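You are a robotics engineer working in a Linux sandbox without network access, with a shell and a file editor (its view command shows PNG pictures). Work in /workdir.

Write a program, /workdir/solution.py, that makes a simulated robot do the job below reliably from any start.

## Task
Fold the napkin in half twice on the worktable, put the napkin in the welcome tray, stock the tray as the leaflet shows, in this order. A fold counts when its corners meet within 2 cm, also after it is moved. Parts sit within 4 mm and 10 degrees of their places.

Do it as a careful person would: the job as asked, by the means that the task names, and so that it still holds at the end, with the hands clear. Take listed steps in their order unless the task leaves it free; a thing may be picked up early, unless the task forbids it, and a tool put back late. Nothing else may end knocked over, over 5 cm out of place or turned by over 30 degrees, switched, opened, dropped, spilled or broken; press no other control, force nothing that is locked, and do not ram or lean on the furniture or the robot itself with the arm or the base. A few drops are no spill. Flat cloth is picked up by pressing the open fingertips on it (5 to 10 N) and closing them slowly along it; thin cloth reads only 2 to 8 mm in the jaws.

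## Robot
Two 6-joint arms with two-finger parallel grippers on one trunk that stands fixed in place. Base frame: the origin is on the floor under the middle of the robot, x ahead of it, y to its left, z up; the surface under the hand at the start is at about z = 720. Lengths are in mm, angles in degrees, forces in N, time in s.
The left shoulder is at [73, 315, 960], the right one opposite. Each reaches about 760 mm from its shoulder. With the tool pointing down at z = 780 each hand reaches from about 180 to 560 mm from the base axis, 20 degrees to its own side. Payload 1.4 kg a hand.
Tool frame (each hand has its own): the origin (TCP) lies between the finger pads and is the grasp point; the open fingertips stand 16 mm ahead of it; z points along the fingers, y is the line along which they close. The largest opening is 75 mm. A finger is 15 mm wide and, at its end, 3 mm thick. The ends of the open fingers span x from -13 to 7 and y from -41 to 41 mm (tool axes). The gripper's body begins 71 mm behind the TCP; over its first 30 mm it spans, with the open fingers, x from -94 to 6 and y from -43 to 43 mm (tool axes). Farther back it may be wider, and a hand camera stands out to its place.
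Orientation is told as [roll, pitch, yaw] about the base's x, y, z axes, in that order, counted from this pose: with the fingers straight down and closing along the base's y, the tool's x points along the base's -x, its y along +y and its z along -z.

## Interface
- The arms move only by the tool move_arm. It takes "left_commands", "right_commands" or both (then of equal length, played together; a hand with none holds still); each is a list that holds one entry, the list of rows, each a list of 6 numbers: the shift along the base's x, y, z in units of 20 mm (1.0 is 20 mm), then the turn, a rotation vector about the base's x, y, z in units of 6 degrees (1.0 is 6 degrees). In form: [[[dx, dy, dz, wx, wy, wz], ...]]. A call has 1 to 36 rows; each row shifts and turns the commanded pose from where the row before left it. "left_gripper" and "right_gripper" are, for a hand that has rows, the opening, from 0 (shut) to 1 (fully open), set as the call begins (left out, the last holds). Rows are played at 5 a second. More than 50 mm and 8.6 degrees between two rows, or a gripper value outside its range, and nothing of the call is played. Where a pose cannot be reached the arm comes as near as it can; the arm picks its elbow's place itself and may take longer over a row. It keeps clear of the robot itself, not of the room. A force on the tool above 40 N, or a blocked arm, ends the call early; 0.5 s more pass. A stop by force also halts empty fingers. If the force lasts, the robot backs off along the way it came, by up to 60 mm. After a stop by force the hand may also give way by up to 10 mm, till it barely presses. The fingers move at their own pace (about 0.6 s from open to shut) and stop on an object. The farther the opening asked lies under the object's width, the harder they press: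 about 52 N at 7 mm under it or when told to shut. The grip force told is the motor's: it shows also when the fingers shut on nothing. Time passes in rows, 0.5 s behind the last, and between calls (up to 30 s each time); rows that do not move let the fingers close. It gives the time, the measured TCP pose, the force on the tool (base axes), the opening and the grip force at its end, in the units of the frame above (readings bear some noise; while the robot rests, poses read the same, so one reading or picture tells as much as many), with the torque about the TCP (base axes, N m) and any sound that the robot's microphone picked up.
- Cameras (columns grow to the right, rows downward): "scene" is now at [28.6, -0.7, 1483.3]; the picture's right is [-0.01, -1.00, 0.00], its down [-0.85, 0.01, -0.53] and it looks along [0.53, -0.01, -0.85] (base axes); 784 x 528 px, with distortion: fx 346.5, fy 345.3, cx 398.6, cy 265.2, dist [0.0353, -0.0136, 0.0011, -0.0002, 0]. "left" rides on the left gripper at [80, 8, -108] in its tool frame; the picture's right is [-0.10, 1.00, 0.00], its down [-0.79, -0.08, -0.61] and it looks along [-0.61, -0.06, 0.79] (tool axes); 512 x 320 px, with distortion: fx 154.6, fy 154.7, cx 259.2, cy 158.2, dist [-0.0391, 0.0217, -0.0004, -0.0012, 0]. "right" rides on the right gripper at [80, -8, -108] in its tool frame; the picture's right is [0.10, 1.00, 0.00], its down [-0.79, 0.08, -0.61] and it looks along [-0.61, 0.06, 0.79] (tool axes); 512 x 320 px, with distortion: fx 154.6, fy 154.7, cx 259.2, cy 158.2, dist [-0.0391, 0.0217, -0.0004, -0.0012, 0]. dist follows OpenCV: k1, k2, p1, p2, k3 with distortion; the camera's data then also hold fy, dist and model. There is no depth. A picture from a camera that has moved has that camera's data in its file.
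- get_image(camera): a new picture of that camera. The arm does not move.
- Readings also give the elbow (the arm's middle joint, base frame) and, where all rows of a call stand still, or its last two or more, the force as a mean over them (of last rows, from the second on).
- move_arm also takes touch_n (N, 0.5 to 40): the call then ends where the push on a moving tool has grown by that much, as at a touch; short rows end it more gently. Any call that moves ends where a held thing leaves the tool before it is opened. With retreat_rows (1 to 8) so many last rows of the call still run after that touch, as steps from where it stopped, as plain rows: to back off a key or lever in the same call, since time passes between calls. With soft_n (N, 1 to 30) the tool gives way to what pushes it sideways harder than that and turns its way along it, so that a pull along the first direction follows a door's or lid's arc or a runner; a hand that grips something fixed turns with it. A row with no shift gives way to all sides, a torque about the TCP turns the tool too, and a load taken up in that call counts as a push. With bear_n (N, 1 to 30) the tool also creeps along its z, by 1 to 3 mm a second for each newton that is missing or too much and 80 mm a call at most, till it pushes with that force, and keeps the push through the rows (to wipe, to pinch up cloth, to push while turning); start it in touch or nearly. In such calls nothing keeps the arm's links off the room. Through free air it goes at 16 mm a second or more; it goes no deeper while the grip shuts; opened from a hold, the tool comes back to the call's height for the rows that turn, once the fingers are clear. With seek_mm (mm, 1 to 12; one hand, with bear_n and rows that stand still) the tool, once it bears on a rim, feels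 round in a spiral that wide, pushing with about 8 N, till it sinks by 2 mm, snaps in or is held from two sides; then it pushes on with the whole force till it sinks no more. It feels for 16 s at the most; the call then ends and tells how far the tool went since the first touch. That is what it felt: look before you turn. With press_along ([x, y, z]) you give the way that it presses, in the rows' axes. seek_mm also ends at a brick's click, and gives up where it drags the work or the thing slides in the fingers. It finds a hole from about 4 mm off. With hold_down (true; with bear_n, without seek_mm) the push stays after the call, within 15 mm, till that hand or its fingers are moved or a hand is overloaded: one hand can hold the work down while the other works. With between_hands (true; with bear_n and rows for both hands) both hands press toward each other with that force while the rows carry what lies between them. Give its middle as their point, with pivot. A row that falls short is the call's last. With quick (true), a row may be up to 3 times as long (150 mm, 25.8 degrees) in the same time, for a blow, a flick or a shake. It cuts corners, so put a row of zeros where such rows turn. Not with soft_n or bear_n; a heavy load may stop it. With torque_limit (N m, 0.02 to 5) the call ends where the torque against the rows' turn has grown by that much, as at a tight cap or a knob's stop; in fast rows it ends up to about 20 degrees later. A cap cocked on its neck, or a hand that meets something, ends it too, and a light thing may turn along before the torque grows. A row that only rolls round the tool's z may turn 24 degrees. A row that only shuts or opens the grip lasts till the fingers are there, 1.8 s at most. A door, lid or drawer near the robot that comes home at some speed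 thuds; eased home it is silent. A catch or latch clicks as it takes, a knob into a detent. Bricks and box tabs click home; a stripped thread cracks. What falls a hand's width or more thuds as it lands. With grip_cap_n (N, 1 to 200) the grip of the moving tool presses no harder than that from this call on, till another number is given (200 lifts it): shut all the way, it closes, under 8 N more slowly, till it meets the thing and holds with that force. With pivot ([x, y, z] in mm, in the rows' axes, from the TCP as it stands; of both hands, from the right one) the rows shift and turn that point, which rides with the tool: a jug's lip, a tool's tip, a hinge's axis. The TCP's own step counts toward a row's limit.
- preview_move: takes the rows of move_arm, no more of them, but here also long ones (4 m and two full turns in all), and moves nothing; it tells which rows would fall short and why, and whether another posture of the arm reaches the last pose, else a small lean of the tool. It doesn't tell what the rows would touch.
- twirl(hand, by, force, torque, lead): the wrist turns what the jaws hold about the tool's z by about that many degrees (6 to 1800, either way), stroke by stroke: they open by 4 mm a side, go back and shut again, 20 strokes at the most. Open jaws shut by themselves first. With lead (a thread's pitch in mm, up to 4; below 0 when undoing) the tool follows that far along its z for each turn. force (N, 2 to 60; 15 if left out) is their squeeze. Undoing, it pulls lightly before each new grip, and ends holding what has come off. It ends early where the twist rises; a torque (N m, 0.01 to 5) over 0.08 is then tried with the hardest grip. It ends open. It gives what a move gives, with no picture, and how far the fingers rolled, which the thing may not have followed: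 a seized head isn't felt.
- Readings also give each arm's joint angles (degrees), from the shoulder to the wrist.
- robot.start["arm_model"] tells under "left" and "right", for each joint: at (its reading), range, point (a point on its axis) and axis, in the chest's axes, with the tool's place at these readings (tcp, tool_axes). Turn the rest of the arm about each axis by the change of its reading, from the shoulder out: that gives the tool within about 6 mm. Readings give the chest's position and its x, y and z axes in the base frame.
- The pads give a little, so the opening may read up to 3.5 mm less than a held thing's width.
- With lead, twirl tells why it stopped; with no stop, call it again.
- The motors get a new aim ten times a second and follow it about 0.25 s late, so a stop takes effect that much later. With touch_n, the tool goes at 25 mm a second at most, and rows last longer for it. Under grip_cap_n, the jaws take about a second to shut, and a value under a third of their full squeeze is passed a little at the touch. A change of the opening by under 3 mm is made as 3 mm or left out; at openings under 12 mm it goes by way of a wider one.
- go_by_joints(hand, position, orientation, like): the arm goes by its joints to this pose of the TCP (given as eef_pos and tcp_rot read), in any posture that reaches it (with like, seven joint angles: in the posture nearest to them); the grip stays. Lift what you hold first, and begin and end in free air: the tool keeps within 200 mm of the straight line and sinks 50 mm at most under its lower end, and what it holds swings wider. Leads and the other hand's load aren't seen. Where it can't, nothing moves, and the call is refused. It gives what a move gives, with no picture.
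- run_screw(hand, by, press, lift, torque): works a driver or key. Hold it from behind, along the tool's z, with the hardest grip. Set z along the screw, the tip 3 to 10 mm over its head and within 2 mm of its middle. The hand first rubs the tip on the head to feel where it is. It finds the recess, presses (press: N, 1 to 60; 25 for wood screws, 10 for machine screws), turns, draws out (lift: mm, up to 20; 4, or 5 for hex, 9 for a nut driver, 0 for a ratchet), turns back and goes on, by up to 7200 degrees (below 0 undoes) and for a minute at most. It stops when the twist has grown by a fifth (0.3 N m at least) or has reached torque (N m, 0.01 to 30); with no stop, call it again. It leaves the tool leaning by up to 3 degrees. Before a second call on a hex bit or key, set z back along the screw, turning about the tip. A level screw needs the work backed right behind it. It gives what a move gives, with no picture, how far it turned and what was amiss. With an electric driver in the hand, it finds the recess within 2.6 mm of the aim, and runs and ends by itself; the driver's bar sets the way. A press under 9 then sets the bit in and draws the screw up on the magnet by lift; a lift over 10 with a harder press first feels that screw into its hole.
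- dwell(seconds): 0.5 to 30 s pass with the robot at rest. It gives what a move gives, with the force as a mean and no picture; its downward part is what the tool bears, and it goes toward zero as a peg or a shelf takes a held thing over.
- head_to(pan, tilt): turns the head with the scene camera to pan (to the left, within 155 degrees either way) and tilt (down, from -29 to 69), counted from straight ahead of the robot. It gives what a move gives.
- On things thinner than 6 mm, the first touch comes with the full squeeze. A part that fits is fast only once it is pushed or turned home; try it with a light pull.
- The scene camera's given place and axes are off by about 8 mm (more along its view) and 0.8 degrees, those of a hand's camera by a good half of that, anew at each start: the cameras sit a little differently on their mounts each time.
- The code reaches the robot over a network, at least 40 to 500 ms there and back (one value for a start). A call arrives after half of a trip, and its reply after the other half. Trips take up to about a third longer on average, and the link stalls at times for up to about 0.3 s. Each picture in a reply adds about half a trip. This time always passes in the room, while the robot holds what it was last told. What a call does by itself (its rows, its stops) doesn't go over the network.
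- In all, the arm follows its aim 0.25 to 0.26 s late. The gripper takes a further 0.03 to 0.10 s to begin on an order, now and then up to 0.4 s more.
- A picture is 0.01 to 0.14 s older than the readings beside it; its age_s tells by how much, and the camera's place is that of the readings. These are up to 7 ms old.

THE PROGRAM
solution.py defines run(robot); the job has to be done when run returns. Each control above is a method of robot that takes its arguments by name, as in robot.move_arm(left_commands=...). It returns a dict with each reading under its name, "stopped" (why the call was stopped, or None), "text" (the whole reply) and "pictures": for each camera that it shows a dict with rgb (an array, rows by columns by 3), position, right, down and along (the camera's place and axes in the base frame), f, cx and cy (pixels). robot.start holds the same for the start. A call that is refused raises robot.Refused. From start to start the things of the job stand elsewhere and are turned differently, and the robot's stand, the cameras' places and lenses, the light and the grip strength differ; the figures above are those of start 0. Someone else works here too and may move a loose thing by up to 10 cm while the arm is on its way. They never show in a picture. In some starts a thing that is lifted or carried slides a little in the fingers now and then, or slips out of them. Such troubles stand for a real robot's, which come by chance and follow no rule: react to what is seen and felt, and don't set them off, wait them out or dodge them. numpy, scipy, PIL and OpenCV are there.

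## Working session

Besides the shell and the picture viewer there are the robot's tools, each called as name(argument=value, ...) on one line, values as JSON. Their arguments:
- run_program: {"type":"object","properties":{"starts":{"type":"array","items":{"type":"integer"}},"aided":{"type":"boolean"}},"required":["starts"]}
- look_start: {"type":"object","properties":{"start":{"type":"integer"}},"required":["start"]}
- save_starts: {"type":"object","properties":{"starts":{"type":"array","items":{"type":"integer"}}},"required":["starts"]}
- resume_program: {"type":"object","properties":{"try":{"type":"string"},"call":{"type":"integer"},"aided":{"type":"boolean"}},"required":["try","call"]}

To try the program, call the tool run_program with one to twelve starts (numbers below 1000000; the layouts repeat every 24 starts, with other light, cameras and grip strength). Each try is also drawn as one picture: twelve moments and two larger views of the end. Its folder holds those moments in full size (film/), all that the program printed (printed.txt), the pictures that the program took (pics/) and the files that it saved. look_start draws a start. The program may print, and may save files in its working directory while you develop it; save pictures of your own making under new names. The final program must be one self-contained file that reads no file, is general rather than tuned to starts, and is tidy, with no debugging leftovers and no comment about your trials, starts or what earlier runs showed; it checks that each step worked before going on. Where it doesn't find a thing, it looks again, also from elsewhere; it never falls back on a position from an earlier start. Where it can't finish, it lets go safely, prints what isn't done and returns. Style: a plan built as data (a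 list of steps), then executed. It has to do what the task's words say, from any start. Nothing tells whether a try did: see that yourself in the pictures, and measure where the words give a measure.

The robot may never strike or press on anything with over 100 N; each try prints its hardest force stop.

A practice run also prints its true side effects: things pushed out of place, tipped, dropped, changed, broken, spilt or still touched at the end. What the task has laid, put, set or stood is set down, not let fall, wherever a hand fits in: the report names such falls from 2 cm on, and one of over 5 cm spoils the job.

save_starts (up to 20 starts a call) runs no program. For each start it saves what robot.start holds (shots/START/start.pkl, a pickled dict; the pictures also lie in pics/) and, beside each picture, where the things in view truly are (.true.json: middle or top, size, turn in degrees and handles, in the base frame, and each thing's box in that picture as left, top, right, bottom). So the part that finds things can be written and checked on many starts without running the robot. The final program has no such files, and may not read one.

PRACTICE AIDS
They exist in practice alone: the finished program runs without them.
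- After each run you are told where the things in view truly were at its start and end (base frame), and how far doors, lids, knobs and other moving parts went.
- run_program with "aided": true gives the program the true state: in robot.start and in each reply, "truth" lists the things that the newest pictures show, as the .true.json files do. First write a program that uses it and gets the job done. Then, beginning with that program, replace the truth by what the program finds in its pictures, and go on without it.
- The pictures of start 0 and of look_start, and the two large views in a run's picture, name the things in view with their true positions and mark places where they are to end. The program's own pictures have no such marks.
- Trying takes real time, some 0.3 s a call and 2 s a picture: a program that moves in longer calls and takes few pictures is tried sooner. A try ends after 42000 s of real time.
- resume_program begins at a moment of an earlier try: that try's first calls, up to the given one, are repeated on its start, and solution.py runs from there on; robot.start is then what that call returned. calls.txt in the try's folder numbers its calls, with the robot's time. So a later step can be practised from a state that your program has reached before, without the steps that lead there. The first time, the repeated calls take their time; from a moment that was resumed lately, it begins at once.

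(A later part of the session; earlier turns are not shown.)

View /workdir/dev/a.png

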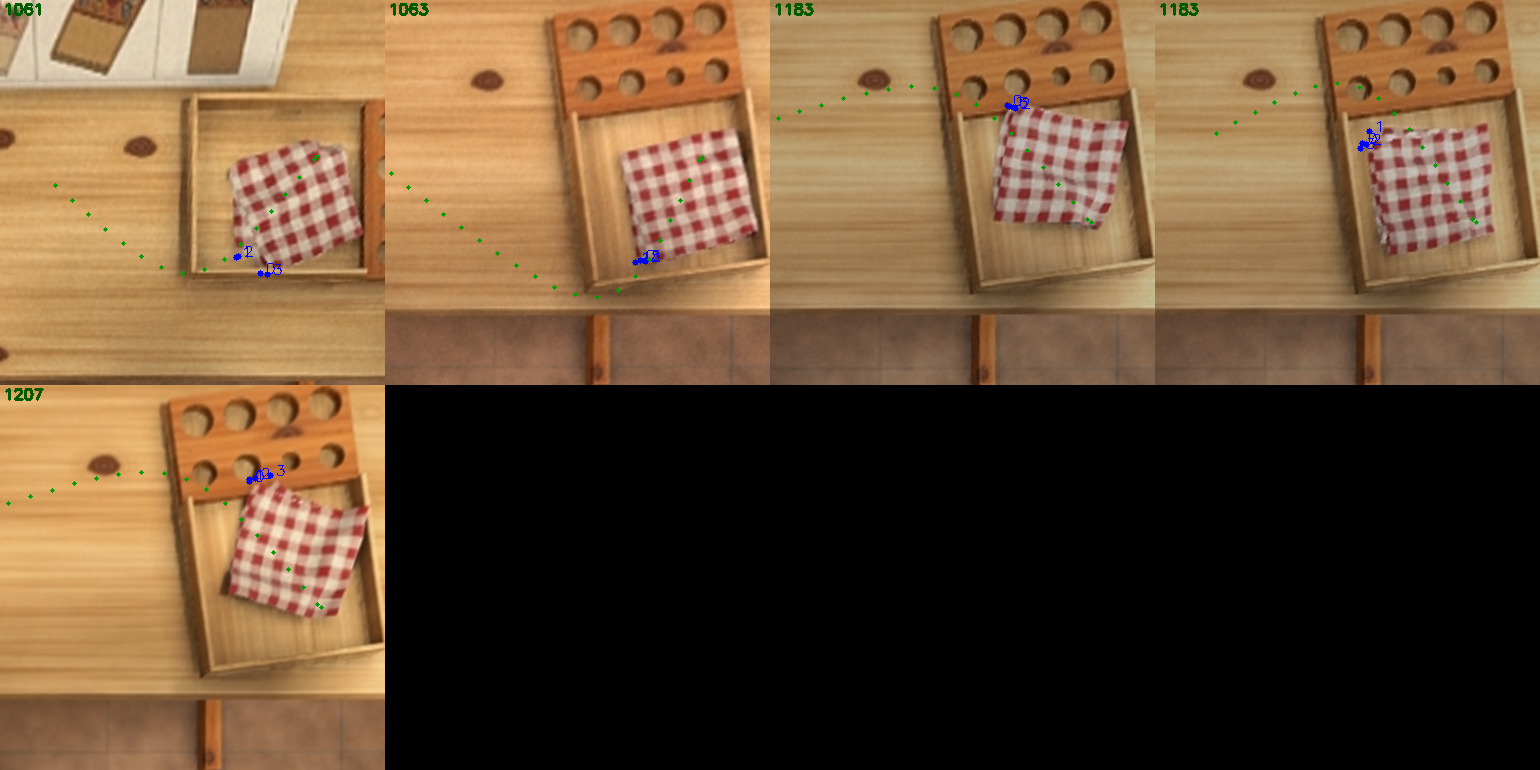

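```bash
cd /workdir/dev; wc -l src/*.py; cat src/m_napkin.py | head -420
```

```text
   238 src/a_geometry.py
   163 src/b_table.py
   373 src/c_arms.py
    61 src/d_room.py
   292 src/e_models.py
   308 src/f_things.py
   178 src/g_cloth.py
   209 src/k_hands.py
   561 src/l_parts.py
   795 src/m_napkin.py
    85 src/z_job.py
  3263 total
# ---------------------------------------------------------------- handling the napkin

HALF = NAPKIN / 2
DRAG_HEIGHT = 14.0
TRAIL = 140.0
SWIVEL_PRESS = 10.0
TRAY_SHIFT = 36.0
PATIENCE_S = 16500.0


@dataclass
class Pinch:
    """Where the fingertips meet the cloth, and the hand's yaw, opening and lean there.

    An `exact` pinch lies on a border between two stripes, by which the hand's picture guides it.
    With `cant` the hand is rolled by so many degrees as it presses, so that the nearer finger bears more.
    `anchor` points to a finger that is to stay in place as they shut. `slide` is a way that they are to go while they press.
    """
    point: np.ndarray
    yaw: float
    opening: float = 50.0
    lean: float = 0.0
    cost: float = 0.0
    press: float = 8.0
    squeeze: float = 60.0
    exact: bool = False
    cant: float = 0.0
    anchor: np.ndarray = None
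    slide: np.ndarray = None

    @property
    def pose(self):
        return by_nib(self.point, tool(self.yaw, self.lean))


@dataclass
class Lay:
    """A planned lift of the napkin through the stops of `rise`, and its way down through the points of `slope`.

    A stop gives, for each hand, the point of its nib and its orientation. `across` points from the right hand to the left.
    """
    pinches: dict
    rise: list
    across: np.ndarray
    widest: float
    slope: list
    rolls: tuple = (0,) * 12

    @property
    def top(self):
        return np.mean([point for point, _ in self.rise[-1].values()], axis=0)

    def stop(self, middle, span, roll=0.0):
        return {arm: (middle + arm.side * span / 2 * self.across, turn(np.radians(roll) * Y) @ R) for arm, (_, R) in self.rise[-1].items()}

    def descent(self, span):
        return [self.stop(point, span, roll) for point, roll in zip(self.slope, self.rolls)]


class ClothWork(Worker):
    """Pinching, hanging and laying cloth."""

    grips = failures = ()

    def see_cloth(self):
        self.observe()
        self.lane = self.find_lane()
        self.kept_free = [patch_of_table(self.lane, X, 2 * NAPKIN, NAPKIN + 120)]
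        return first([self.cloth], 'the napkin is not seen')

    def taken(self):
        """Points along the outlines of all that stands on the table."""
        return np.vstack([footprint(solid) for solid in self.things(self.tray) + [self.tray.hull]])

    def from_lane(self, part):
        return min(patch_of_table(self.lane - 10 * X, X, NAPKIN + 70, NAPKIN).distance(footprint(solid)).min() for solid in part.solids())

    def find_lane(self):
        """The middle of the place between the tray and the board on which the open napkin is worked."""
        outlines = [footprint(solid) for solid in (self.tray.hull, *self.board.solids())]

        def merit(middle):
            tray, board = (patch_of_table(middle, X, NAPKIN + 40, NAPKIN).distance(outline).min() for outline in outlines)
            return min(tray - 8, board + 4, 40) - abs(middle[1]) / 8

        return max((np.array([max(self.table.low[0] + 168, 420), y, TABLE_Z]) for y in range(-220, 221, 4)), key=merit)

    def pinch_options(self, arm, wish, spread, leans):
        """Pinches like the wished one that an arm can make with both fingertips on the table, each with the arm's shape."""
        options, out = [], bearing(wish.point - arm.chain.base)
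        for change, flip in itertools.product(range(-spread, spread + 1, 10), (0, 180)):
            yaw, last = out + wrap(wish.yaw + change + flip - out), None
            for lean in sorted(leans, key=abs) if abs(yaw - out) < (90 if spread > 20 else 130) else []:
                if spread > 20 and last is not None and lean < last + 15:
                    continue
                cost = (change / (5 + spread / 4)) ** 2 + (lean / 35) ** 2 + (lean / 36) ** 6 + (abs(yaw - out) / 100) ** 4
                pinch = replace(wish, yaw=yaw, lean=lean, cost=cost)
                if self.can_press(arm, pinch) and self.can_rise(arm, pinch.pose):
                    last = lean
                    options.append((pinch, arm.shape(arm.joints(pinch.pose), wish.opening)))
        return options

    def can_press(self, arm, pinch):
        if pinch.slide is not None and not self.can_press(arm, replace(pinch, point=pinch.point + pinch.slide, slide=None)):
            return False
        q = arm.joints(pinch.pose, margin=9)
        if q is None or arm.joints(shifted(pinch.pose, -8 * Z), margin=7) is None:
            return False
        shape = arm.shape(q, pinch.opening)
        return clearance(shape, self.solids(self.board)) > 7 and clearance(shape, self.board.solids()) > 2

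    def can_rise(self, arm, pose):
        try:
            return all(self.leaned(arm, nib_of(pose) + by * Z, pose[1], 7.0) for by in (70, 170))
        except Trouble:
            return False

    def choose_pinches(self, wishes, spread, leans=range(-25, 41, 5)):
        """The best pinches like the wished ones that the hands can make together."""
        if sum(arm.side * wish.point[1] for arm, wish in wishes.items()) < -40 and len(wishes) > 1:
            return None
        options = [self.pinch_options(arm, wish, spread, leans) for arm, wish in wishes.items()]
        best, least = None, np.inf
        for choice in sorted(itertools.product(*options), key=lambda c: sum(pinch.cost for pinch, _ in c)):
            pinches, shapes = zip(*choice)
            cost = sum(pinch.cost for pinch in pinches)
            if cost > least:
                break
            gap = gap_between(*shapes) if len(shapes) > 1 else np.inf
            cost += 0.2 * max(ARM_GAP + 12 - gap, 0)
            if gap > ARM_GAP and cost < least:
                best, least = dict(zip(wishes, pinches)), cost
        return best

    def holding(self, stop, margins=(11.0,)):
        """Poses for a stop, leaned as reach and room need it."""
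        for margin, gap, least in itertools.product(margins, (ARM_GAP + 10, ARM_GAP), (-30, 10, 20, 30, 40)):
            try:
                poses = {arm: self.leaned(arm, point, R, margin, least, margin, 4.0) for arm, (point, R) in stop.items()}
            except Trouble:
                continue
            if self.gap(poses, 5) > gap - 11 + margin:
                return poses
        raise Trouble('the hands cannot hold the napkin there')

    def clear_between(self, start, end):
        """Whether the arms have room on the straight way between two sets of poses."""
        for t in (0.5, 0.25, 0.75):
            poses = {arm: blend(start[arm], end[arm], t) for arm in start}
            joints = {arm: arm.joints(pose, margin=5) for arm, pose in poses.items()}
            if any(q is None or self.room(arm, q, 4.0) < 5 for arm, q in joints.items()) or self.gap(poses, 5) < ARM_GAP - 6:
                return False
        return True

    def carry(self, stops, **options):
        poses = [self.holding(stop, (11.0, 7.0, 3.0)) for stop in stops]
        self.body.move({arm: [p[arm] for p in poses] for arm in stops[0]}, **options)

    def approach(self, pinches):
        """Brings open fingertips to just above the cloth. Returns the poses in which they will touch it."""
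        self.travel({arm: self.raised(arm, pinch.pose, 70) for arm, pinch in pinches.items()},
                    {arm: pinch.opening for arm, pinch in pinches.items()})
        for arm in pinches:
            self.look(arm)
        poses = {arm: self.leaned(arm, pinch.point, pinch.pose[1], 6.0) for arm, pinch in pinches.items()}
        self.hover(poses)
        return poses

    def hover(self, poses, move=True):
        over = {arm: shifted(pose, 12 * Z) for arm, pose in poses.items()}
        if move:
            self.body.move({arm: [pose] for arm, pose in over.items()}, pace=18)
        self.body.settle(over, within=1.2, rounds=3, degrees=1.0)

    def off_border(self, arm, pinch):
        """How far beyond the border of an exact pinch the middle of the fingertips is, along their closing line."""
        across, tips = heading(pinch.yaw + 90), arm.pose[0] + arm.pose[1] @ TIP_APEXES.mean(0)
        phase = stripe_phase(self.glance(arm), arm.own_pixels(), at_height(tips, min(tips[2], TABLE_Z + 2)), across)
        return wrap(phase - math.copysign(CHECK / 4, self.cloth.phase(pinch.point, across)), CHECK)

    def press(self, pinches):
        """Presses open fingertips on the cloth, anew where they miss an exact pinch. Returns their poses."""
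        poses = self.approach(pinches)

        def correct(arm, hovered, miss):
            across = heading(pinches[arm].yaw + 90)
            poses[arm] = shifted(poses[arm], ((hovered - poses[arm][0]) @ across - miss) * across)

        for arm in [arm for arm, pinch in pinches.items() if pinch.exact]:
            miss = self.off_border(arm, pinches[arm])
            HOOK('miss', 'hover', arm, pinches[arm], miss)
            correct(arm, arm.pose[0], miss)
            self.hover({arm: poses[arm]}, abs(miss) > 4)
        arms = list(pinches)
        for allowed in (1.8, 2.2, 2.8, np.inf):
            hovered = {arm: arm.pose[0] for arm in arms}
            down = {arm: [(poses[arm][0] - 2 * Z, turn(-np.radians(pinches[arm].cant) * Y) @ poses[arm][1])] for arm in arms}
            self.body.move(down, pace=8, rest=3, pressing=True,
                           push={arm: -pinches[arm].press * (Z + 0.6 * flat(poses[arm][1][:, 2])) for arm in arms})
            misses = {arm: self.off_border(arm, pinches[arm]) for arm in arms if pinches[arm].exact}
            for arm, miss in misses.items():
                HOOK('miss', 'press', arm, pinches[arm], miss)
            arms = [arm for arm, miss in misses.items() if abs(miss) > allowed]
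            if not arms:
                break
            for arm in arms:
                correct(arm, hovered[arm], misses[arm])
            self.body.move({arm: [shifted(arm.pose, 12 * Z)] for arm in arms}, pace=8)
            self.hover({arm: poses[arm] for arm in arms})
        return poses

    def shut_on_anchor(self, arm, pinch):
        """Shuts the fingers in steps, which the hand follows, so that the anchored finger draws nothing along."""
        start, opening = arm.pose, arm.opening
        for share in (1 / 3, 2 / 3, 1):
            self.body.play({arm: arm.along_line(shifted(start, share * opening / 2 * pinch.anchor))}, pace=10, rest=2, pressing=True,
                           grips={arm: (1 - share) * opening}, grip_cap_n=pinch.squeeze)
            HOOK('note', ('anchor', arm.opening, round((arm.pose[0] - start[0]) @ pinch.anchor - (opening - arm.opening) / 2, 1)))

    def pinch(self, pinches, lift=25.0):
        """Presses open fingertips on the cloth, shuts them and lifts. A light press takes the upper layer, a firm one all."""
        poses, like = self.press(pinches), next(iter(pinches.values()))
        HOOK('pressed', poses)
        if like.anchor is not None:
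            self.shut_on_anchor(*pinches, like)
        for _ in range(2):
            if not self.body.grip({arm: 0 for arm in poses}, rows=int(4 + max(arm.opening for arm in poses) / 6), grip_cap_n=like.squeeze)['stopped']:
                break
        HOOK('shut')
        self.body.move({arm: [self.raised(arm, pose, lift)] for arm, pose in poses.items()}, pace=15)
        HOOK('lifted')
        self.check_held(poses)

    @staticmethod
    def holds_cloth(arm):
        return 0.3 < arm.opening < 24 and arm.squeeze > 1

    def check_held(self, arms):
        if not all(map(self.holds_cloth, arms)):
            raise Trouble('the napkin is not in the fingers')

    def let_go(self, arms, opening=30):
        if arms:
            self.grips = [nib_of(arm.pose) for arm in arms]
            self.body.grip({arm: max(opening, arm.opening) for arm in arms}, rows=3)
            self.lift_off(arms)

    def lift_off(self, arms):
        self.body.move({arm: [self.raised(arm, arm.pose, 35), self.raised(arm, shifted(arm.pose, 25 * arm.side * Y), 70)]
                        for arm in arms}, pace=20, rest=0)

    def stretch(self, lay):
        """Moves the hands apart till the cloth between them is taut. Returns how far apart they are."""
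        def span():
            return (nib_of(self.left.pose) - nib_of(self.right.pose)) @ lay.across

        while span() < lay.widest - 6:
            before, step = span(), min(lay.widest / 8, lay.widest - span())
            self.carry([lay.stop(lay.top, before + step)], pace=10, pressing=True)
            self.check_held(self.arms)
            if span() < before + 0.5 * step:
                break
        return span()

    def plan_lay(self, pinches, slope, across, widest=0.0, follow=None, rolls=(0,) * 12):
        """How to lift the napkin and draw it down a slope, with the hands abreast along `across`.

        The hands turn by the share `follow` of the cloth's turn; without it they turn as suits their reach.
        """
        middle = np.mean([pinch.point for pinch in pinches.values()], axis=0)
        top = at_height((middle + slope[0]) / 2, slope[0][2])
        line = sum(arm.side * (pinch.point - middle) for arm, pinch in pinches.items())
        spin = wrap(bearing(across) - bearing(line)) if widest else 0.0
        span = widest and np.clip(0.95 * norm(line), min(160, widest - 8), widest - 8)
        for share in (follow,) if follow else (1.0, 0.6, 0.2):
            rise = [{} for _ in range(4)]
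            for arm, pinch in pinches.items():
                yaw, lean = pinch.yaw + share * spin, pinch.lean
                if not follow:
                    yaw, lean = -arm.side * share * np.clip(-arm.side * (pinch.yaw + spin), -35, 110), 0
                for stop, t, up in zip(rise, (0.1, 0.4, 0.7, 1), (0.45, 0.75, 0.9, 1)):
                    aside = arm.side * (norm(line) + t * (span - norm(line))) / 2 * heading(bearing(line) + t * spin)
                    stop[arm] = (middle + (top - middle) * [t, t, up] + aside,
                                 tool(pinch.yaw + t * (yaw - pinch.yaw), pinch.lean + t * (lean - pinch.lean)))
            lay = Lay(pinches, rise, heading(bearing(line) + spin), widest, slope, rolls)
            if self.can_lay(lay, span):
                return lay
        return None

    def can_hold(self, stops, margin=11.0):
        try:
            return all(self.holding(stop, (margin,)) for stop in stops)
        except Trouble:
            return False

    def can_lay(self, lay, span):
        stops = [stop for apart in {span, lay.widest} for stop in lay.descent(apart)[::-1] + [lay.stop(lay.top, apart)]]
        return self.can_hold(stops + lay.rise) and all(self.clear_between(a, b) for a, b in itertools.pairwise(map(self.holding, lay.descent(span))))

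    def lay(self, lay):
        """Takes hold of the napkin, hangs it and lays it down again."""
        HOOK('plan', lay.pinches)
        arms = list(lay.pinches)
        try:
            self.pinch(lay.pinches)
            self.carry(lay.rise, pace=28)
            self.check_held(arms)
            span = self.stretch(lay) - lay.widest / 80 if lay.widest else 0
            self.carry(lay.descent(span)[:1], pace=22, rest=3, loaded=True)
            self.check_held(arms)
            HOOK('hang')
            self.carry(lay.descent(span)[1:], pace=18, loaded=True)
            HOOK('laid', lay, span)
            self.failures = ()
        except Trouble:
            self.failures += (lay.pinches,)
            self.sink([arm for arm in arms if self.holds_cloth(arm)])
            raise
        finally:
            self.let_go([arm for arm in arms if arm.opening < 20 or nib_of(arm.pose)[2] < TABLE_Z + 40])

    def sink(self, arms):
        """Takes hands that still hold cloth down to the middle of the lane, if they can get there."""
        with contextlib.suppress(Trouble):
            if arms and max(nib_of(arm.pose)[2] for arm in arms) > TABLE_Z + 45:
                middle = np.mean([nib_of(arm.pose) for arm in arms], axis=0)
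                self.carry([{arm: (at_height(self.lane + nib_of(arm.pose) - middle, z), arm.pose[1]) for arm in arms}
                            for z in (middle[2], TABLE_Z + 20)], pace=25, loaded=True)


class NapkinWork(ClothWork, PartWork):
    """Spreading and folding the napkin."""

    layers = 1
    home = None
    removals = 0
    chance = np.random.default_rng(0)

    @property
    def haste(self):
        """The share of the time for the napkin that has been spent."""
        return (time.time() - self.begun) / PATIENCE_S

    @property
    def leeway(self):
        """How much more the napkin's shape may be off as the time for beginning anew runs out."""
        return np.interp(self.haste, [0.3, 0.8, 1.0], [0, 2, 6])

    def long_slope(self, end, way, length, inside=-45):
        """A slope that starts as far back as there is room, at least so far `inside` the table's near edge."""
        room = end[0] - max(self.table.low[0] + inside, 185) if way[0] > 0 else self.table.low[0] + 345 - end[0]
        start = end - way * min(room / abs(way[0]), 1.4 * length)
        return [start + (length + 60) * Z, start + (length + 15) * Z, (start + end) / 2 + (length / 2 + 10) * Z, end + 5 * Z]

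    def was_held(self, bend):
        return any(norm(flat(bend.point - grip)) < 80 for grip in self.grips)

    def drawn_out(self, wishes, side, spread=80):
        """Lays that draw the napkin out in its lane behind both hands: away from the robot (side 1) or toward it (-1)."""
        pinches = self.is_new(wishes) and self.choose_pinches(wishes, spread)
        ends = [self.lane + [side * (HALF - 8) + x, y, 0] for x, y in ((0, 0), (-12, 0), (0, 12), (0, -12), (-12, 20), (-12, -20), (25, 0))]
        for end in ends if pinches and side > 0 and self.dips()[0] > 0 else ():
            yield self.plan_lay(pinches, self.over_edge(end, NAPKIN - 14, 130), Y, NAPKIN - 8)
        for end in ends if pinches else ():
            yield self.plan_lay(pinches, self.long_slope(end, side * X, NAPKIN - 14), Y, NAPKIN - 8)

    def hem_pinches(self, bends, side):
        """Pairs of pinches at the ends of a hem with what they lose in merit: the one that is hard to reach may move along the hem."""
        wishes = {arm: Pinch(*bend.hold) for arm, bend in zip(self.arms, bends)}
        yield 0, wishes
        far = max(self.arms, key=lambda arm: norm(wishes[arm].point - arm.chain.base))
        start, end = (bend.point for bend in (bends if far is self.left else bends[::-1]))
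        inward = side * np.cross(Z, unit(bends[0].point - bends[1].point))
        for by in (60, 100):
            if norm(end - start) - by > 160:
                yield 20 + 0.8 * by, wishes | {far: Pinch(start + by * unit(end - start) + 16 * inward, bearing(inward), 44)}

    def two_hand_spreads(self, cloth, stale):
        """Lays that take the napkin by the ends of a hem and draw it out with that hem in front.

        Where a fold stays in a napkin that is nearly open, it is taken by the worse of its sides and turned,
        so that this side is next drawn over the table's edge.
        """
        choices, share = [], cloth.area / NAPKIN ** 2
        turning = share > 0.74 and (stale % 3 == 2 or stale % 3 == 1 and max(cloth.sides()[1::2]) < NAPKIN - 20)
        weight = np.interp(share, [0.5, 0.8], [0.2, 1.2]) + 2 * turning
        for merit, start, end in cloth.hems()[:8] if share > 0.3 else cloth.far_sides():
            if min(start.hold[0][0], end.hold[0][0]) > self.table.low[0] + 15:
                held = self.was_held(start) + self.was_held(end)
                merit += (share < 0.75) * self.chance.normal(0, 15 * min(stale, 4)) - (0, 15 * min(stale, 4) * (not turning), 250)[held]
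                merit -= 110 * turning * (cloth.squareness(start) + cloth.squareness(end))
                for side, bends in ((1, (end, start)), (-1, (start, end))):
                    spin = abs(wrap(90 * side - bearing(end.point - start.point)))
                    for loss, wishes in self.hem_pinches(bends, side) if spin < 130 else ():
                        choices.append((merit - loss - weight * abs(spin - 90 * turning) + 10 * side, side, wishes))
        for _, side, wishes in sorted(choices, key=lambda choice: -choice[0])[:30]:
            yield from self.drawn_out(wishes, side)

    def is_new(self, wishes):
        """Whether these pinches differ from those that have failed since the napkin last moved."""
        return not any(failed.keys() == wishes.keys() and all(norm(failed[arm].point - wish.point) < 12 for arm, wish in wishes.items())
                       for failed in self.failures)

    def drawn_aslant(self, arm, wish):
        """Lays that draw the napkin out behind one hand."""
        pinches = self.is_new({arm: wish}) and self.choose_pinches({arm: wish}, 80)
        for angle, far in ((40, 160), (25, 140), (0, 120)) if pinches else ():
            way = heading(angle * arm.side)
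            yield self.plan_lay(pinches, self.long_slope(self.lane + far * way, way, 1.2 * NAPKIN, 70), Y)

    def one_hand_spreads(self, cloth):
        """Lays that take the napkin by a sharp tip."""
        bends = [bend for bend in cloth.bends() if bend.hold[0][0] > self.table.low[0] + 15]
        for bend in sorted(bends, key=lambda bend: bend.angle - 60 * cloth.squareness(bend) + 150 * self.was_held(bend))[:4]:
            for arm in sorted(self.arms, key=lambda arm: -arm.side * bend.point[1]):
                yield from self.drawn_aslant(arm, Pinch(*bend.hold))

    def spreads(self, stale):
        """Lays that take folds out of the napkin. They differ as the count of `stale` ones, which did no good, rises."""
        cloth = self.cloth
```

```bash
cd /workdir/dev; cat src/m_napkin.py | tail -n +421
```

```text
        if self.layers == 2:
            yield from self.unfold_strip(cloth)
        if self.layers == 4:
            yield from self.lift_corner(cloth)
        if stale % 6 == 5 and cloth.area < 0.7 * NAPKIN ** 2:
            yield from self.one_hand_spreads(cloth)
        yield from self.two_hand_spreads(cloth, stale)
        yield from self.one_hand_spreads(cloth)
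        yield from self.lift_corner(cloth)

    def pull(self, ends, length):
        """Presses inside two points of the outline and draws them `length` apart. Then each hand in turn presses its end flat."""
        way, by = unit(ends[0] - ends[1]), max(length - norm(ends[0] - ends[1]), 0) / 2 + 6
        wishes = [Pinch(end - 30 * out, bearing(way), 10, slide=max(by, 20) * out) for end, out in zip(ends, (way, -way))]
        choices = filter(None, (self.choose_pinches(dict(zip(self.arms, order)), 80) for order in (wishes, wishes[::-1])))
        presses = first(sorted(choices, key=lambda two: sum(press.cost for press in two.values())), 'the hems are out of reach')
        HOOK('plan', presses)
        poses = self.approach(presses)

        def moved(arm, out, up):
            return self.leaned(arm, nib_of(arm.pose) + out * unit(presses[arm].slide) + up * Z, poses[arm][1], 3.0)

        self.body.move({arm: [shifted(pose, -Z)] for arm, pose in poses.items()}, pace=8, rest=3, push=dict.fromkeys(poses, -8 * Z), pressing=True)
        self.body.move({arm: [moved(arm, by + 5, 0)] for arm in poses}, pace=8, rest=2, bear=-8 * Z)
        HOOK('pulled')
        for arm in poses:
            self.body.move({arm: [moved(arm, 0, 10), moved(arm, 20, 5), moved(arm, 20, 0)]}, pace=8, rest=3, push={arm: -8 * Z}, loaded=True)
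        HOOK('ironed')
        self.lift_off(self.arms)

    def smooth(self):
        """Draws a napkin that lies nearly open taut along its diagonals in turn, for as long as that spreads it."""
        last = 0 * X
        for count, least in enumerate((0.85, 0.885, 0.93)):
            cloth = self.cloth
            if cloth.area < least * NAPKIN ** 2 or max(self.measures()[1]) > 22 or count > 1 and self.lies_open():
                return
            ends = min(cloth.corners()[::2], cloth.corners()[1::2], key=lambda two: norm(two[0] - two[1]) + abs((two[0] - two[1]) @ last))
            last = unit(ends[0] - ends[1])
            self.pull(ends, math.sqrt(2) * NAPKIN)
            self.see_cloth()

    def tauten(self):
        """Draws an open napkin taut along its checks, where it is shortest."""
        lines = list(itertools.product((0, 1), (0.15, 0.5, 0.85)))
        for _ in range(3):
            if self.cloth.area < 0.92 * NAPKIN ** 2 or max(self.measures()[1]) > 10 or not 4.5 < self.slack() < 24:
                return
            line = min(lines, key=lambda line: norm(np.subtract(*self.cloth.chord(*line))))
            lines.remove(line)
            HOOK('note', ('tauten', line, [round(norm(np.subtract(*self.cloth.chord(k, t))) - NAPKIN) for k in (0, 1) for t in (0.15, 0.5, 0.85)]))
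            self.pull(self.cloth.chord(*line), NAPKIN)
            self.see_cloth()
            HOOK('note', ('tautened', [round(norm(np.subtract(*self.cloth.chord(k, t))) - NAPKIN) for k in (0, 1) for t in (0.15, 0.5, 0.85)]))

    def spread(self):
        """Hangs the napkin and lays it down, at least once, till it lies open. While there is time it has to lie taut, too."""
        best = stale = 0
        self.see_cloth()
        while self.haste < 1:
            try:
                self.clear_lane()
                self.lay(self.planned(functools.partial(self.spreads, stale), 'the napkin offers no place to take it by'))
                self.layers = 1
                self.see_cloth()
                self.smooth()
                self.tauten()
            except Trouble as trouble:
                HOOK('trouble', trouble)
                self.see_cloth()
            if self.lies_open() and self.slack() < np.interp(self.haste, [0, 0.35, 0.7], [5.7, 6.5, 19]):
                return
            area = min(self.cloth.area, 0.8 * NAPKIN ** 2)
            best, stale = (area, 0) if area > best + 4000 else (max(0.98 * best, area), stale + 1)
        raise Trouble('the napkin does not come to lie open')

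    def put_aside(self, part):
        """Takes a part out of the napkin's way, if it has not failed too often."""
        self.removals += 1
        if self.removals < 16:
            with contextlib.suppress(Trouble):
                self.make(part, functools.partial(self.way_aside, part, np.array([self.table.low[0] + 110, self.lane[1] + 400, TABLE_Z])))
            self.see_cloth()

    def clear_lane(self):
        for _ in range(3):
            part = min(self.loose, key=self.from_lane)
            if self.from_lane(part) < 16:
                self.put_aside(part)

    def planned(self, plans, complaint):
        """The first of the plans. Parts near the lane are taken away where that makes one possible."""
        for _ in range(3):
            loose = self.loose
            nearest = sorted(loose, key=self.from_lane)
            for count in range(4):
                self.loose = nearest[count:]
                try:
                    plan = next(filter(None, plans()), None)
                finally:
                    self.loose = loose
                if plan:
                    break
            if not plan:
                break
            if not count:
                return plan
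            self.put_aside(nearest[count - 1])
        raise Trouble(complaint)

    def tray_shift(self):
        """How far to draw the tray: aside where the napkin lacks room beside it, and nearer where pockets are hard to reach."""
        (near, right), tray = self.table.low, footprint(self.tray.hull)
        seats = np.array([flat(Tray.seat(self.tray.rack, pocket)[0]) for pocket in range(len(POCKETS))])

        def merit(shift):
            moved = tray + shift
            width = footprint(self.board.solids()[0])[:, 1].min() - moved[moved[:, 0] < near + 350, 1].max(initial=-1e3)
            reach = np.linalg.norm(seats + shift - self.right.chain.base, axis=1).max()
            outside = np.maximum([near + 10, right + 10] - moved[:, :2].min(0), 0).sum()
            effort = 0.45 * min(norm(shift), TRAY_SHIFT) + (norm(shift) > TRAY_SHIFT + 1) * (10 + 0.2 * norm(shift))
            return min(width, 365) - max(reach - 560, 0) - outside - effort

        return max([0 * X] + [by * heading(angle) for by in (TRAY_SHIFT, 70, 100, 130) for angle in range(0, 360, 15)], key=merit)

    def draw_tray(self, goal, spin=0.0):
        """Takes the tray by its rim and draws its middle to a point."""
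        arm, tray, (w, h) = self.right, self.tray, TRAY_HALF
        shift, R = flat(goal - tray.centre), turn(np.radians(spin) * Z)

        def moved(pose):
            return tray.centre + shift + R @ (pose[0] - tray.centre), R @ pose[1]

        def cost(pinch):
            to_cloth = np.linalg.norm(self.cloth.outline - pinch.point, axis=1).min() if self.cloth else np.inf
            return pinch.cost + abs(np.cross(pinch.point - tray.centre, unit(shift))[2]) / 100 + max(35 - to_cloth, 0) / 5

        walls = [((x, RIM / 2 - h), 0) for x in (0, -60, 60)] + [((side * (w - RIM / 2), y), 90) for side in (1, -1) for y in (0, -65, -130)]
        pinch = first(sorted((pinch for place, yaw in walls
                              for pinch, _ in self.pinch_options(arm, Pinch(tray.at(*place, RIM_Z - 11), tray.yaw + yaw, 36), 0, range(0, 41, 10))
                              if arm.joints(moved(pinch.pose), margin=7) is not None), key=cost), 'the rim of the tray is out of reach')
        HOOK('note', ('shift', shift.round(), spin, pinch.point.round(), pinch.lean))
        try:
            self.approach({arm: replace(pinch, point=pinch.point + 10 * Z)})
            self.body.move({arm: [pinch.pose]}, pace=8)
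            self.body.grip({arm: 0}, rows=6, grip_cap_n=25)
            if abs(arm.opening - RIM) < 5:
                end = moved(arm.pose)
                self.body.move({arm: [end]}, pace=5, rest=2, bear=2 * unit(shift))
                self.tray = replace(tray, centre=tray.centre + shift + flat(arm.pose[0] - end[0]), yaw=tray.yaw + spin)
        finally:
            self.body.grip({arm: 30}, rows=3)
            self.body.move({arm: [self.raised(arm, arm.pose, 50)]}, pace=12)

    def shift_tray(self):
        """Draws the tray a little way, where that is needed."""
        self.home, goal = self.tray, self.tray.centre + self.tray_shift()
        for _ in range(3):
            if norm(goal - self.tray.centre) > 15:
                with contextlib.suppress(Trouble):
                    self.draw_tray(goal)
                self.observe()

    def return_tray(self):
        """Draws the tray back, if it has gone far from where it stood."""
        for _ in range(6):
            self.observe()
            off, spin = self.tray.centre - self.home.centre, wrap(self.home.yaw - self.tray.yaw)
            if norm(off) + 70 * abs(math.radians(spin)) < 46 and abs(spin) < 20:
                return
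            with contextlib.suppress(Trouble):
                self.draw_tray(self.home.centre + 10 * unit(off), np.clip(spin, -15, 15))
        raise Trouble('the tray does not get back to its place')

    def in_order(self, cloth):
        """The napkin's corners, counter-clockwise, with the side that was last held between the second and the third."""
        corners = cloth.corners()
        k = np.linalg.norm((corners + np.roll(corners, -1, axis=0)) / 2 - np.mean(self.grips or corners[:1], axis=0), axis=1).argmin()
        return np.roll(corners, 1 - k, axis=0)

    def from_tip(self, cloth):
        """The napkin's corners, counter-clockwise, from the one that was last held."""
        corners = cloth.corners()
        return np.roll(corners, -np.linalg.norm(corners - np.mean(self.grips or corners[:1], axis=0), axis=1).argmin(), axis=0)

    def measures(self, order=in_order):
        """The lengths of the napkin's sides and the bluntness of its corners."""
        corners = order(self, self.cloth)
        return (np.linalg.norm(np.roll(corners, -1, axis=0) - corners, axis=1),
                np.linalg.norm(corners[:, None] - self.cloth.outline, axis=-1).min(1))

    def slack(self):
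        """How far the sides of the open napkin are off their length."""
        return np.abs(self.cloth.sides() - NAPKIN).max()

    def lies_open(self):
        if len(self.grips) < 2 or self.cloth.area < (0.94 - self.leeway / 200) * NAPKIN ** 2:
            return False
        a, b, c, d = self.in_order(self.cloth)
        return abs(unit(b - a + c - d)[0]) > 0.85 and self.slack() < 13 + self.leeway and max(self.measures()[1]) < 7 + self.leeway

    def is_strip(self):
        """Whether the napkin is folded in half with its corners together: else one layer would stand out."""
        sides, blunt = self.measures()
        return (np.abs(sides - [145, 288, 145, 291]) < np.add([9, 13, 9, 13], self.leeway)).all() and max(blunt[[0, 3]]) < 14 + self.leeway

    def is_packet(self):
        """Whether the napkin is folded twice with its corners together."""
        sides, blunt = self.measures(NapkinWork.from_tip)
        return max(*np.abs(sides - 149), blunt[2]) < 10.5 + self.leeway

    def lies_in_tray(self):
        inside = np.abs((self.cloth.outline - self.tray.bed) @ self.tray.axes)[:, :2] < BED_LONG / 2 + 8
        return inside.all() and (np.abs(self.cloth.sides() - 150) < 19 + self.leeway).all()

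    def over_edge(self, end, hanging, dip):
        """The way for hanging cloth down in front of the table and then over the edge, which strokes it flat."""
        near = self.table.low[0]
        x, onto = max(near - 55, 204), (near + 25, 0.6 * (hanging - dip)) if dip > 0 else (near + 80, 0.75 * hanging)
        return [np.array([x, end[1], TABLE_Z + z]) for x, z in
                ((x, hanging + 45), (x, hanging - dip), onto, (end[0] - 40, 16), (end[0], 6))]

    def dips(self):
        """How far hanging cloth may be let down in front of the table."""
        return (60, -15) if self.table.low[0] > 245 else (-15,)

    def abreast(self, wishes, leans):
        return self.choose_pinches(dict(zip(self.arms, sorted(wishes, key=lambda wish: -wish.point[1]))), 0, leans)

    def tracks(self, wide, long):
        """Middles of free tracks from the table's near edge: roomy ones near the robot's middle first."""
        x, found, taken = self.table.low[0] + long / 2 + 8, [], self.taken()
        for spare, y in itertools.product((60, 30, 10, -10, -25), sorted(range(-220, 221, 5), key=abs)):
            if all(abs(y - other) >= 15 for other in found) and patch_of_table(np.array([x, y, TABLE_Z]), X, long, wide + spare).distance(taken).min() > 0:
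                found.append(y)
        return found

    def folds(self, pinches, wide, ahead):
        """Lays that take cloth by its middle line, so that its halves hang side by side."""
        for dip, y, far in itertools.product(self.dips(), self.tracks(wide, ahead), (ahead, 175)) if pinches else ():
            way = self.over_edge(np.array([self.table.low[0] + far, y, TABLE_Z]), HALF - 10, dip)
            widest = norm(pinches[self.left].point - pinches[self.right].point) + 10
            for rolls in ((0, 0, 0, 20, 20), (30, 35, 30, 20, 20)):
                yield self.plan_lay(pinches, way, Y, widest, 1.0, rolls)

    def swivels(self, middle, closed):
        """Ways for both hands to turn the strip under their fingertips, so that its closed edge faces the tray."""
        choices, taken = [], self.taken()
        for angle, x, y in itertools.product((60, 75, 90), range(165, 211, 15), range(-140, 141, 20)):
            place, spin = np.array([self.table.low[0] + x, y, TABLE_Z]), wrap(-angle - bearing(closed))
            choices.append((norm(place - middle) + 3 * (90 - angle) + 0.5 * abs(spin) + 0.5 * abs(y) + x, place, spin))
        for spare, (_, place, spin) in itertools.product((12, -10, -30), sorted(choices, key=lambda choice: choice[0])):
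            stops = [(middle + t * (place - middle), bearing(closed) + t * spin) for t in np.linspace(0, 1, 7)]
            stops[-1] = place, stops[-1][1] + 5 * np.sign(spin)
            if all(patch_of_table(point, heading(yaw), HALF + spare, NAPKIN + spare).distance(taken).min() > 0 for point, yaw in stops[:1:-1]):
                across = HALF / 2 * heading(bearing(closed) + spin)
                if self.abreast(self.across_strip(place + across, place - across), range(20, 46, 5)):
                    yield self.presses(stops)

    def presses(self, stops):
        """The hands' ways for moving the strip through stops of its middle and its heading."""
        def ways(arm):
            points = [point + arm.side * (95 + 0.5 * k) * heading(yaw + 90) for k, (point, yaw) in enumerate(stops)]
            start = bearing(points[3] - arm.chain.base) - stops[3][1]
            for change, lean in itertools.product((0, -20 * arm.side), (0, 10, 20, 30, 40)):
                way = [Pinch(point, start + change + yaw, 20, lean) for point, (_, yaw) in zip(points, stops)]
                if all(self.can_press(arm, pinch) for pinch in way[::-1]):
                    yield way, [arm.shape(arm.joints(pinch.pose), 20) for pinch in way]

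        for choice in sorted(itertools.product(*map(ways, self.arms)), key=lambda choice: sum(way[0].lean for way, _ in choice)):
            both, shapes = zip(*choice)
            if min(map(gap_between, *shapes)) > ARM_GAP:
                return dict(zip(self.arms, both))
        return None

    def swivel(self):
        cloth, (a, b, c, d) = self.cloth, self.in_order(self.cloth)
        ways = self.planned(functools.partial(self.swivels, cloth.middle, np.cross(unit(c - b + d - a), Z)), 'there is no room to turn the napkin')
        HOOK('plan', {arm: way[0] for arm, way in ways.items()})
        poses = self.approach({arm: way[0] for arm, way in ways.items()})
        self.body.move({arm: [pose] for arm, pose in poses.items()}, pace=8, rest=3, push=dict.fromkeys(ways, -SWIVEL_PRESS * Z), pressing=True)
        self.body.move({arm: [pinch.pose for pinch in way[1:]] for arm, way in ways.items()}, pace=14, bear=-SWIVEL_PRESS * Z)
        self.let_go(self.arms, 20)
        way = ways[self.left]
        self.grips = [np.mean(self.grips, axis=0) + turn(np.radians(way[-1].yaw - way[0].yaw) * Z) @ ((b + c) / 2 - cloth.middle)]

    def fold_once(self):
        a, b, c, d = self.in_order(self.cloth)
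        ends = self.cloth.on_border([a + HALF * unit(b - a), d + HALF * unit(c - d)], unit(b - a + c - d))
        HOOK('ends', ends)
        along = unit(ends[1] - ends[0])
        wishes = [Pinch(end + 17 * way, bearing(along), 44, exact=True) for end, way in zip(ends, (along, -along))]
        self.lay(self.planned(lambda: (lay for least in (10, 20, -25) for lay in self.folds(self.abreast(wishes, range(least, 41, 5)), NAPKIN, 235)),
                              'there is no room to fold the napkin'))
        self.layers = 2

    @staticmethod
    def across_strip(closed, free):
        """Pinches that raise both layers of the strip between a point of its closed edge and one of its hems."""
        across = unit(free - closed)
        return [Pinch(closed + 14 * across, bearing(across), 44, press=10, exact=True),
                Pinch(free - 16 * across, bearing(across), 72, press=20, exact=True, cant=2.2)]

    def fold_again(self):
        a, b, c, d = self.in_order(self.cloth)
        closed, free = self.cloth.on_border([(b + c) / 2, (a + d) / 2], unit(c - b + d - a))
        HOOK('note', ('snap', [round((q - p)[0]) for p, q in zip((closed, free), [(b + c) / 2, (a + d) / 2])]))
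        self.lay(self.planned(lambda: self.folds(self.abreast(self.across_strip(closed, free), range(20, 46, 5)), HALF, 210),
                              'there is no room to fold the napkin again'))
        self.layers, self.grips = 4, [max(self.grips, key=lambda grip: grip[1] * (closed - free)[1])]

    def unfold_strip(self, cloth):
        """Takes the upper layer by its hem and draws the napkin out again."""
        a, b, c, d = self.in_order(cloth)
        inward = unit(b - a + c - d)
        for side, ends in ((1, (a, d)), (-1, (d, a))):
            along = unit(ends[1] - ends[0])
            yield from self.drawn_out({arm: Pinch(end + 24 * way + 28 * inward, bearing(along), 36)
                                       for arm, end, way in zip(self.arms, ends, (along, -along))}, side, 20 if abs(along[1]) > 0.7 else 80)

    def lift_corner(self, cloth):
        """Takes the upper layer near a corner and hangs the napkin from there."""
        corner = self.from_tip(cloth)[2]
        for by, arm in itertools.product((52, 64, 80, 100), sorted(self.arms, key=lambda arm: -arm.side * cloth.middle[1])):
            point = corner + by * unit(cloth.middle - corner)
            yield from self.drawn_aslant(arm, Pinch(at_height(point, min(self.tray.floor(point), BED_Z) + 3), 0, 34))

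    def by_tip(self):
        """A pinch with one finger on the folded napkin, against which the other one sweeps up the tip where the folds meet."""
        tip = self.from_tip(self.cloth)[0]
        inward = unit(self.cloth.middle - tip)
        point = tip + 14 * inward
        return Pinch(at_height(point, min(self.tray.floor(point), BED_Z)), bearing(inward) + 90, 52, press=10, squeeze=20, anchor=inward)

    def drag_way(self, pinch, way):
        """The points through which the folded napkin is drawn into the tray along `way`, each with how far it has turned there."""
        tray, start, lying, t = self.tray, pinch.point, way, np.linspace(0, 1, 60)[:, None]
        for _ in range(3):
            end = tray.bed + 64 * lying
            knee = end - min(270, 0.7 * norm(flat(end - start))) * way
            curve = (1 - t) ** 3 * start + 3 * t * (1 - t) * knee + t ** 3 * end
            marks = np.r_[0, np.cumsum(np.linalg.norm(np.diff(curve, axis=0), axis=1))]
            stops, lying = [], -pinch.anchor
            for last, point in itertools.pairwise(resampled(curve, marks, np.linspace(0, marks[-1], int(marks[-1] / 30) + 2))):
                lying = unit(flat(point - last) + TRAIL * lying)
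                over = np.interp(tray.hull.distance(at_height(point, TABLE_Z)), [30, 120], [RIM_Z + 28, TABLE_Z + DRAG_HEIGHT])
                stops.append((at_height(point, min(over, RIM_Z + 12 + 0.2 * norm(flat(point - end)))), wrap(bearing(lying) - bearing(-pinch.anchor))))
        return stops + [(at_height(end + 6 * lying, BED_Z + 8), stops[-1][1])]

    def drags(self, arm):
        """Pinches of the folded napkin with the stops that take it into the tray. Short ones that leave it square come first."""
        choices = []
        for (pinch, _), veer in itertools.product(self.pinch_options(arm, self.by_tip(), 20, range(0, 46, 5)), range(-60, 61, 10)):
            stops = self.drag_way(pinch, heading(bearing(self.tray.bed - self.cloth.middle - 40 * pinch.anchor) + veer))
            askew = wrap(bearing(pinch.anchor) + stops[-1][1] - self.tray.yaw - 45, 90)
            choices.append((pinch.cost + (veer / 50) ** 2 + (askew / 10) ** 2 + (stops[-1][1] / 60) ** 2, pinch, stops))
        for _, pinch, stops in sorted(choices, key=lambda choice: choice[0]):
            axis = heading(bearing(pinch.anchor) + stops[-1][1] - 90)
            for follow, roll in itertools.product((1.0, 0.7), (20, 0)):
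                plan = [{arm: (point, turn(np.radians(roll) * max(0, (i + 4 - len(stops)) / 3) * axis)
                               @ tool(pinch.yaw + follow * spin, pinch.lean * max(1 - i / 4, 0)))}
                        for i, (point, spin) in enumerate(stops)]
                if self.can_hold(plan[::-1], 7.0):
                    yield {arm: pinch}, plan

    def put_in_tray(self):
        """Takes the folded napkin by its tip and draws it over the rim."""
        pinches, plan = first(self.drags(self.right), 'the tray is out of reach')
        HOOK('plan', pinches)
        try:
            self.pinch(pinches, DRAG_HEIGHT)
            self.carry(plan, pace=14, loaded=True)
            HOOK('down')
        finally:
            self.let_go(list(pinches), 26)
```

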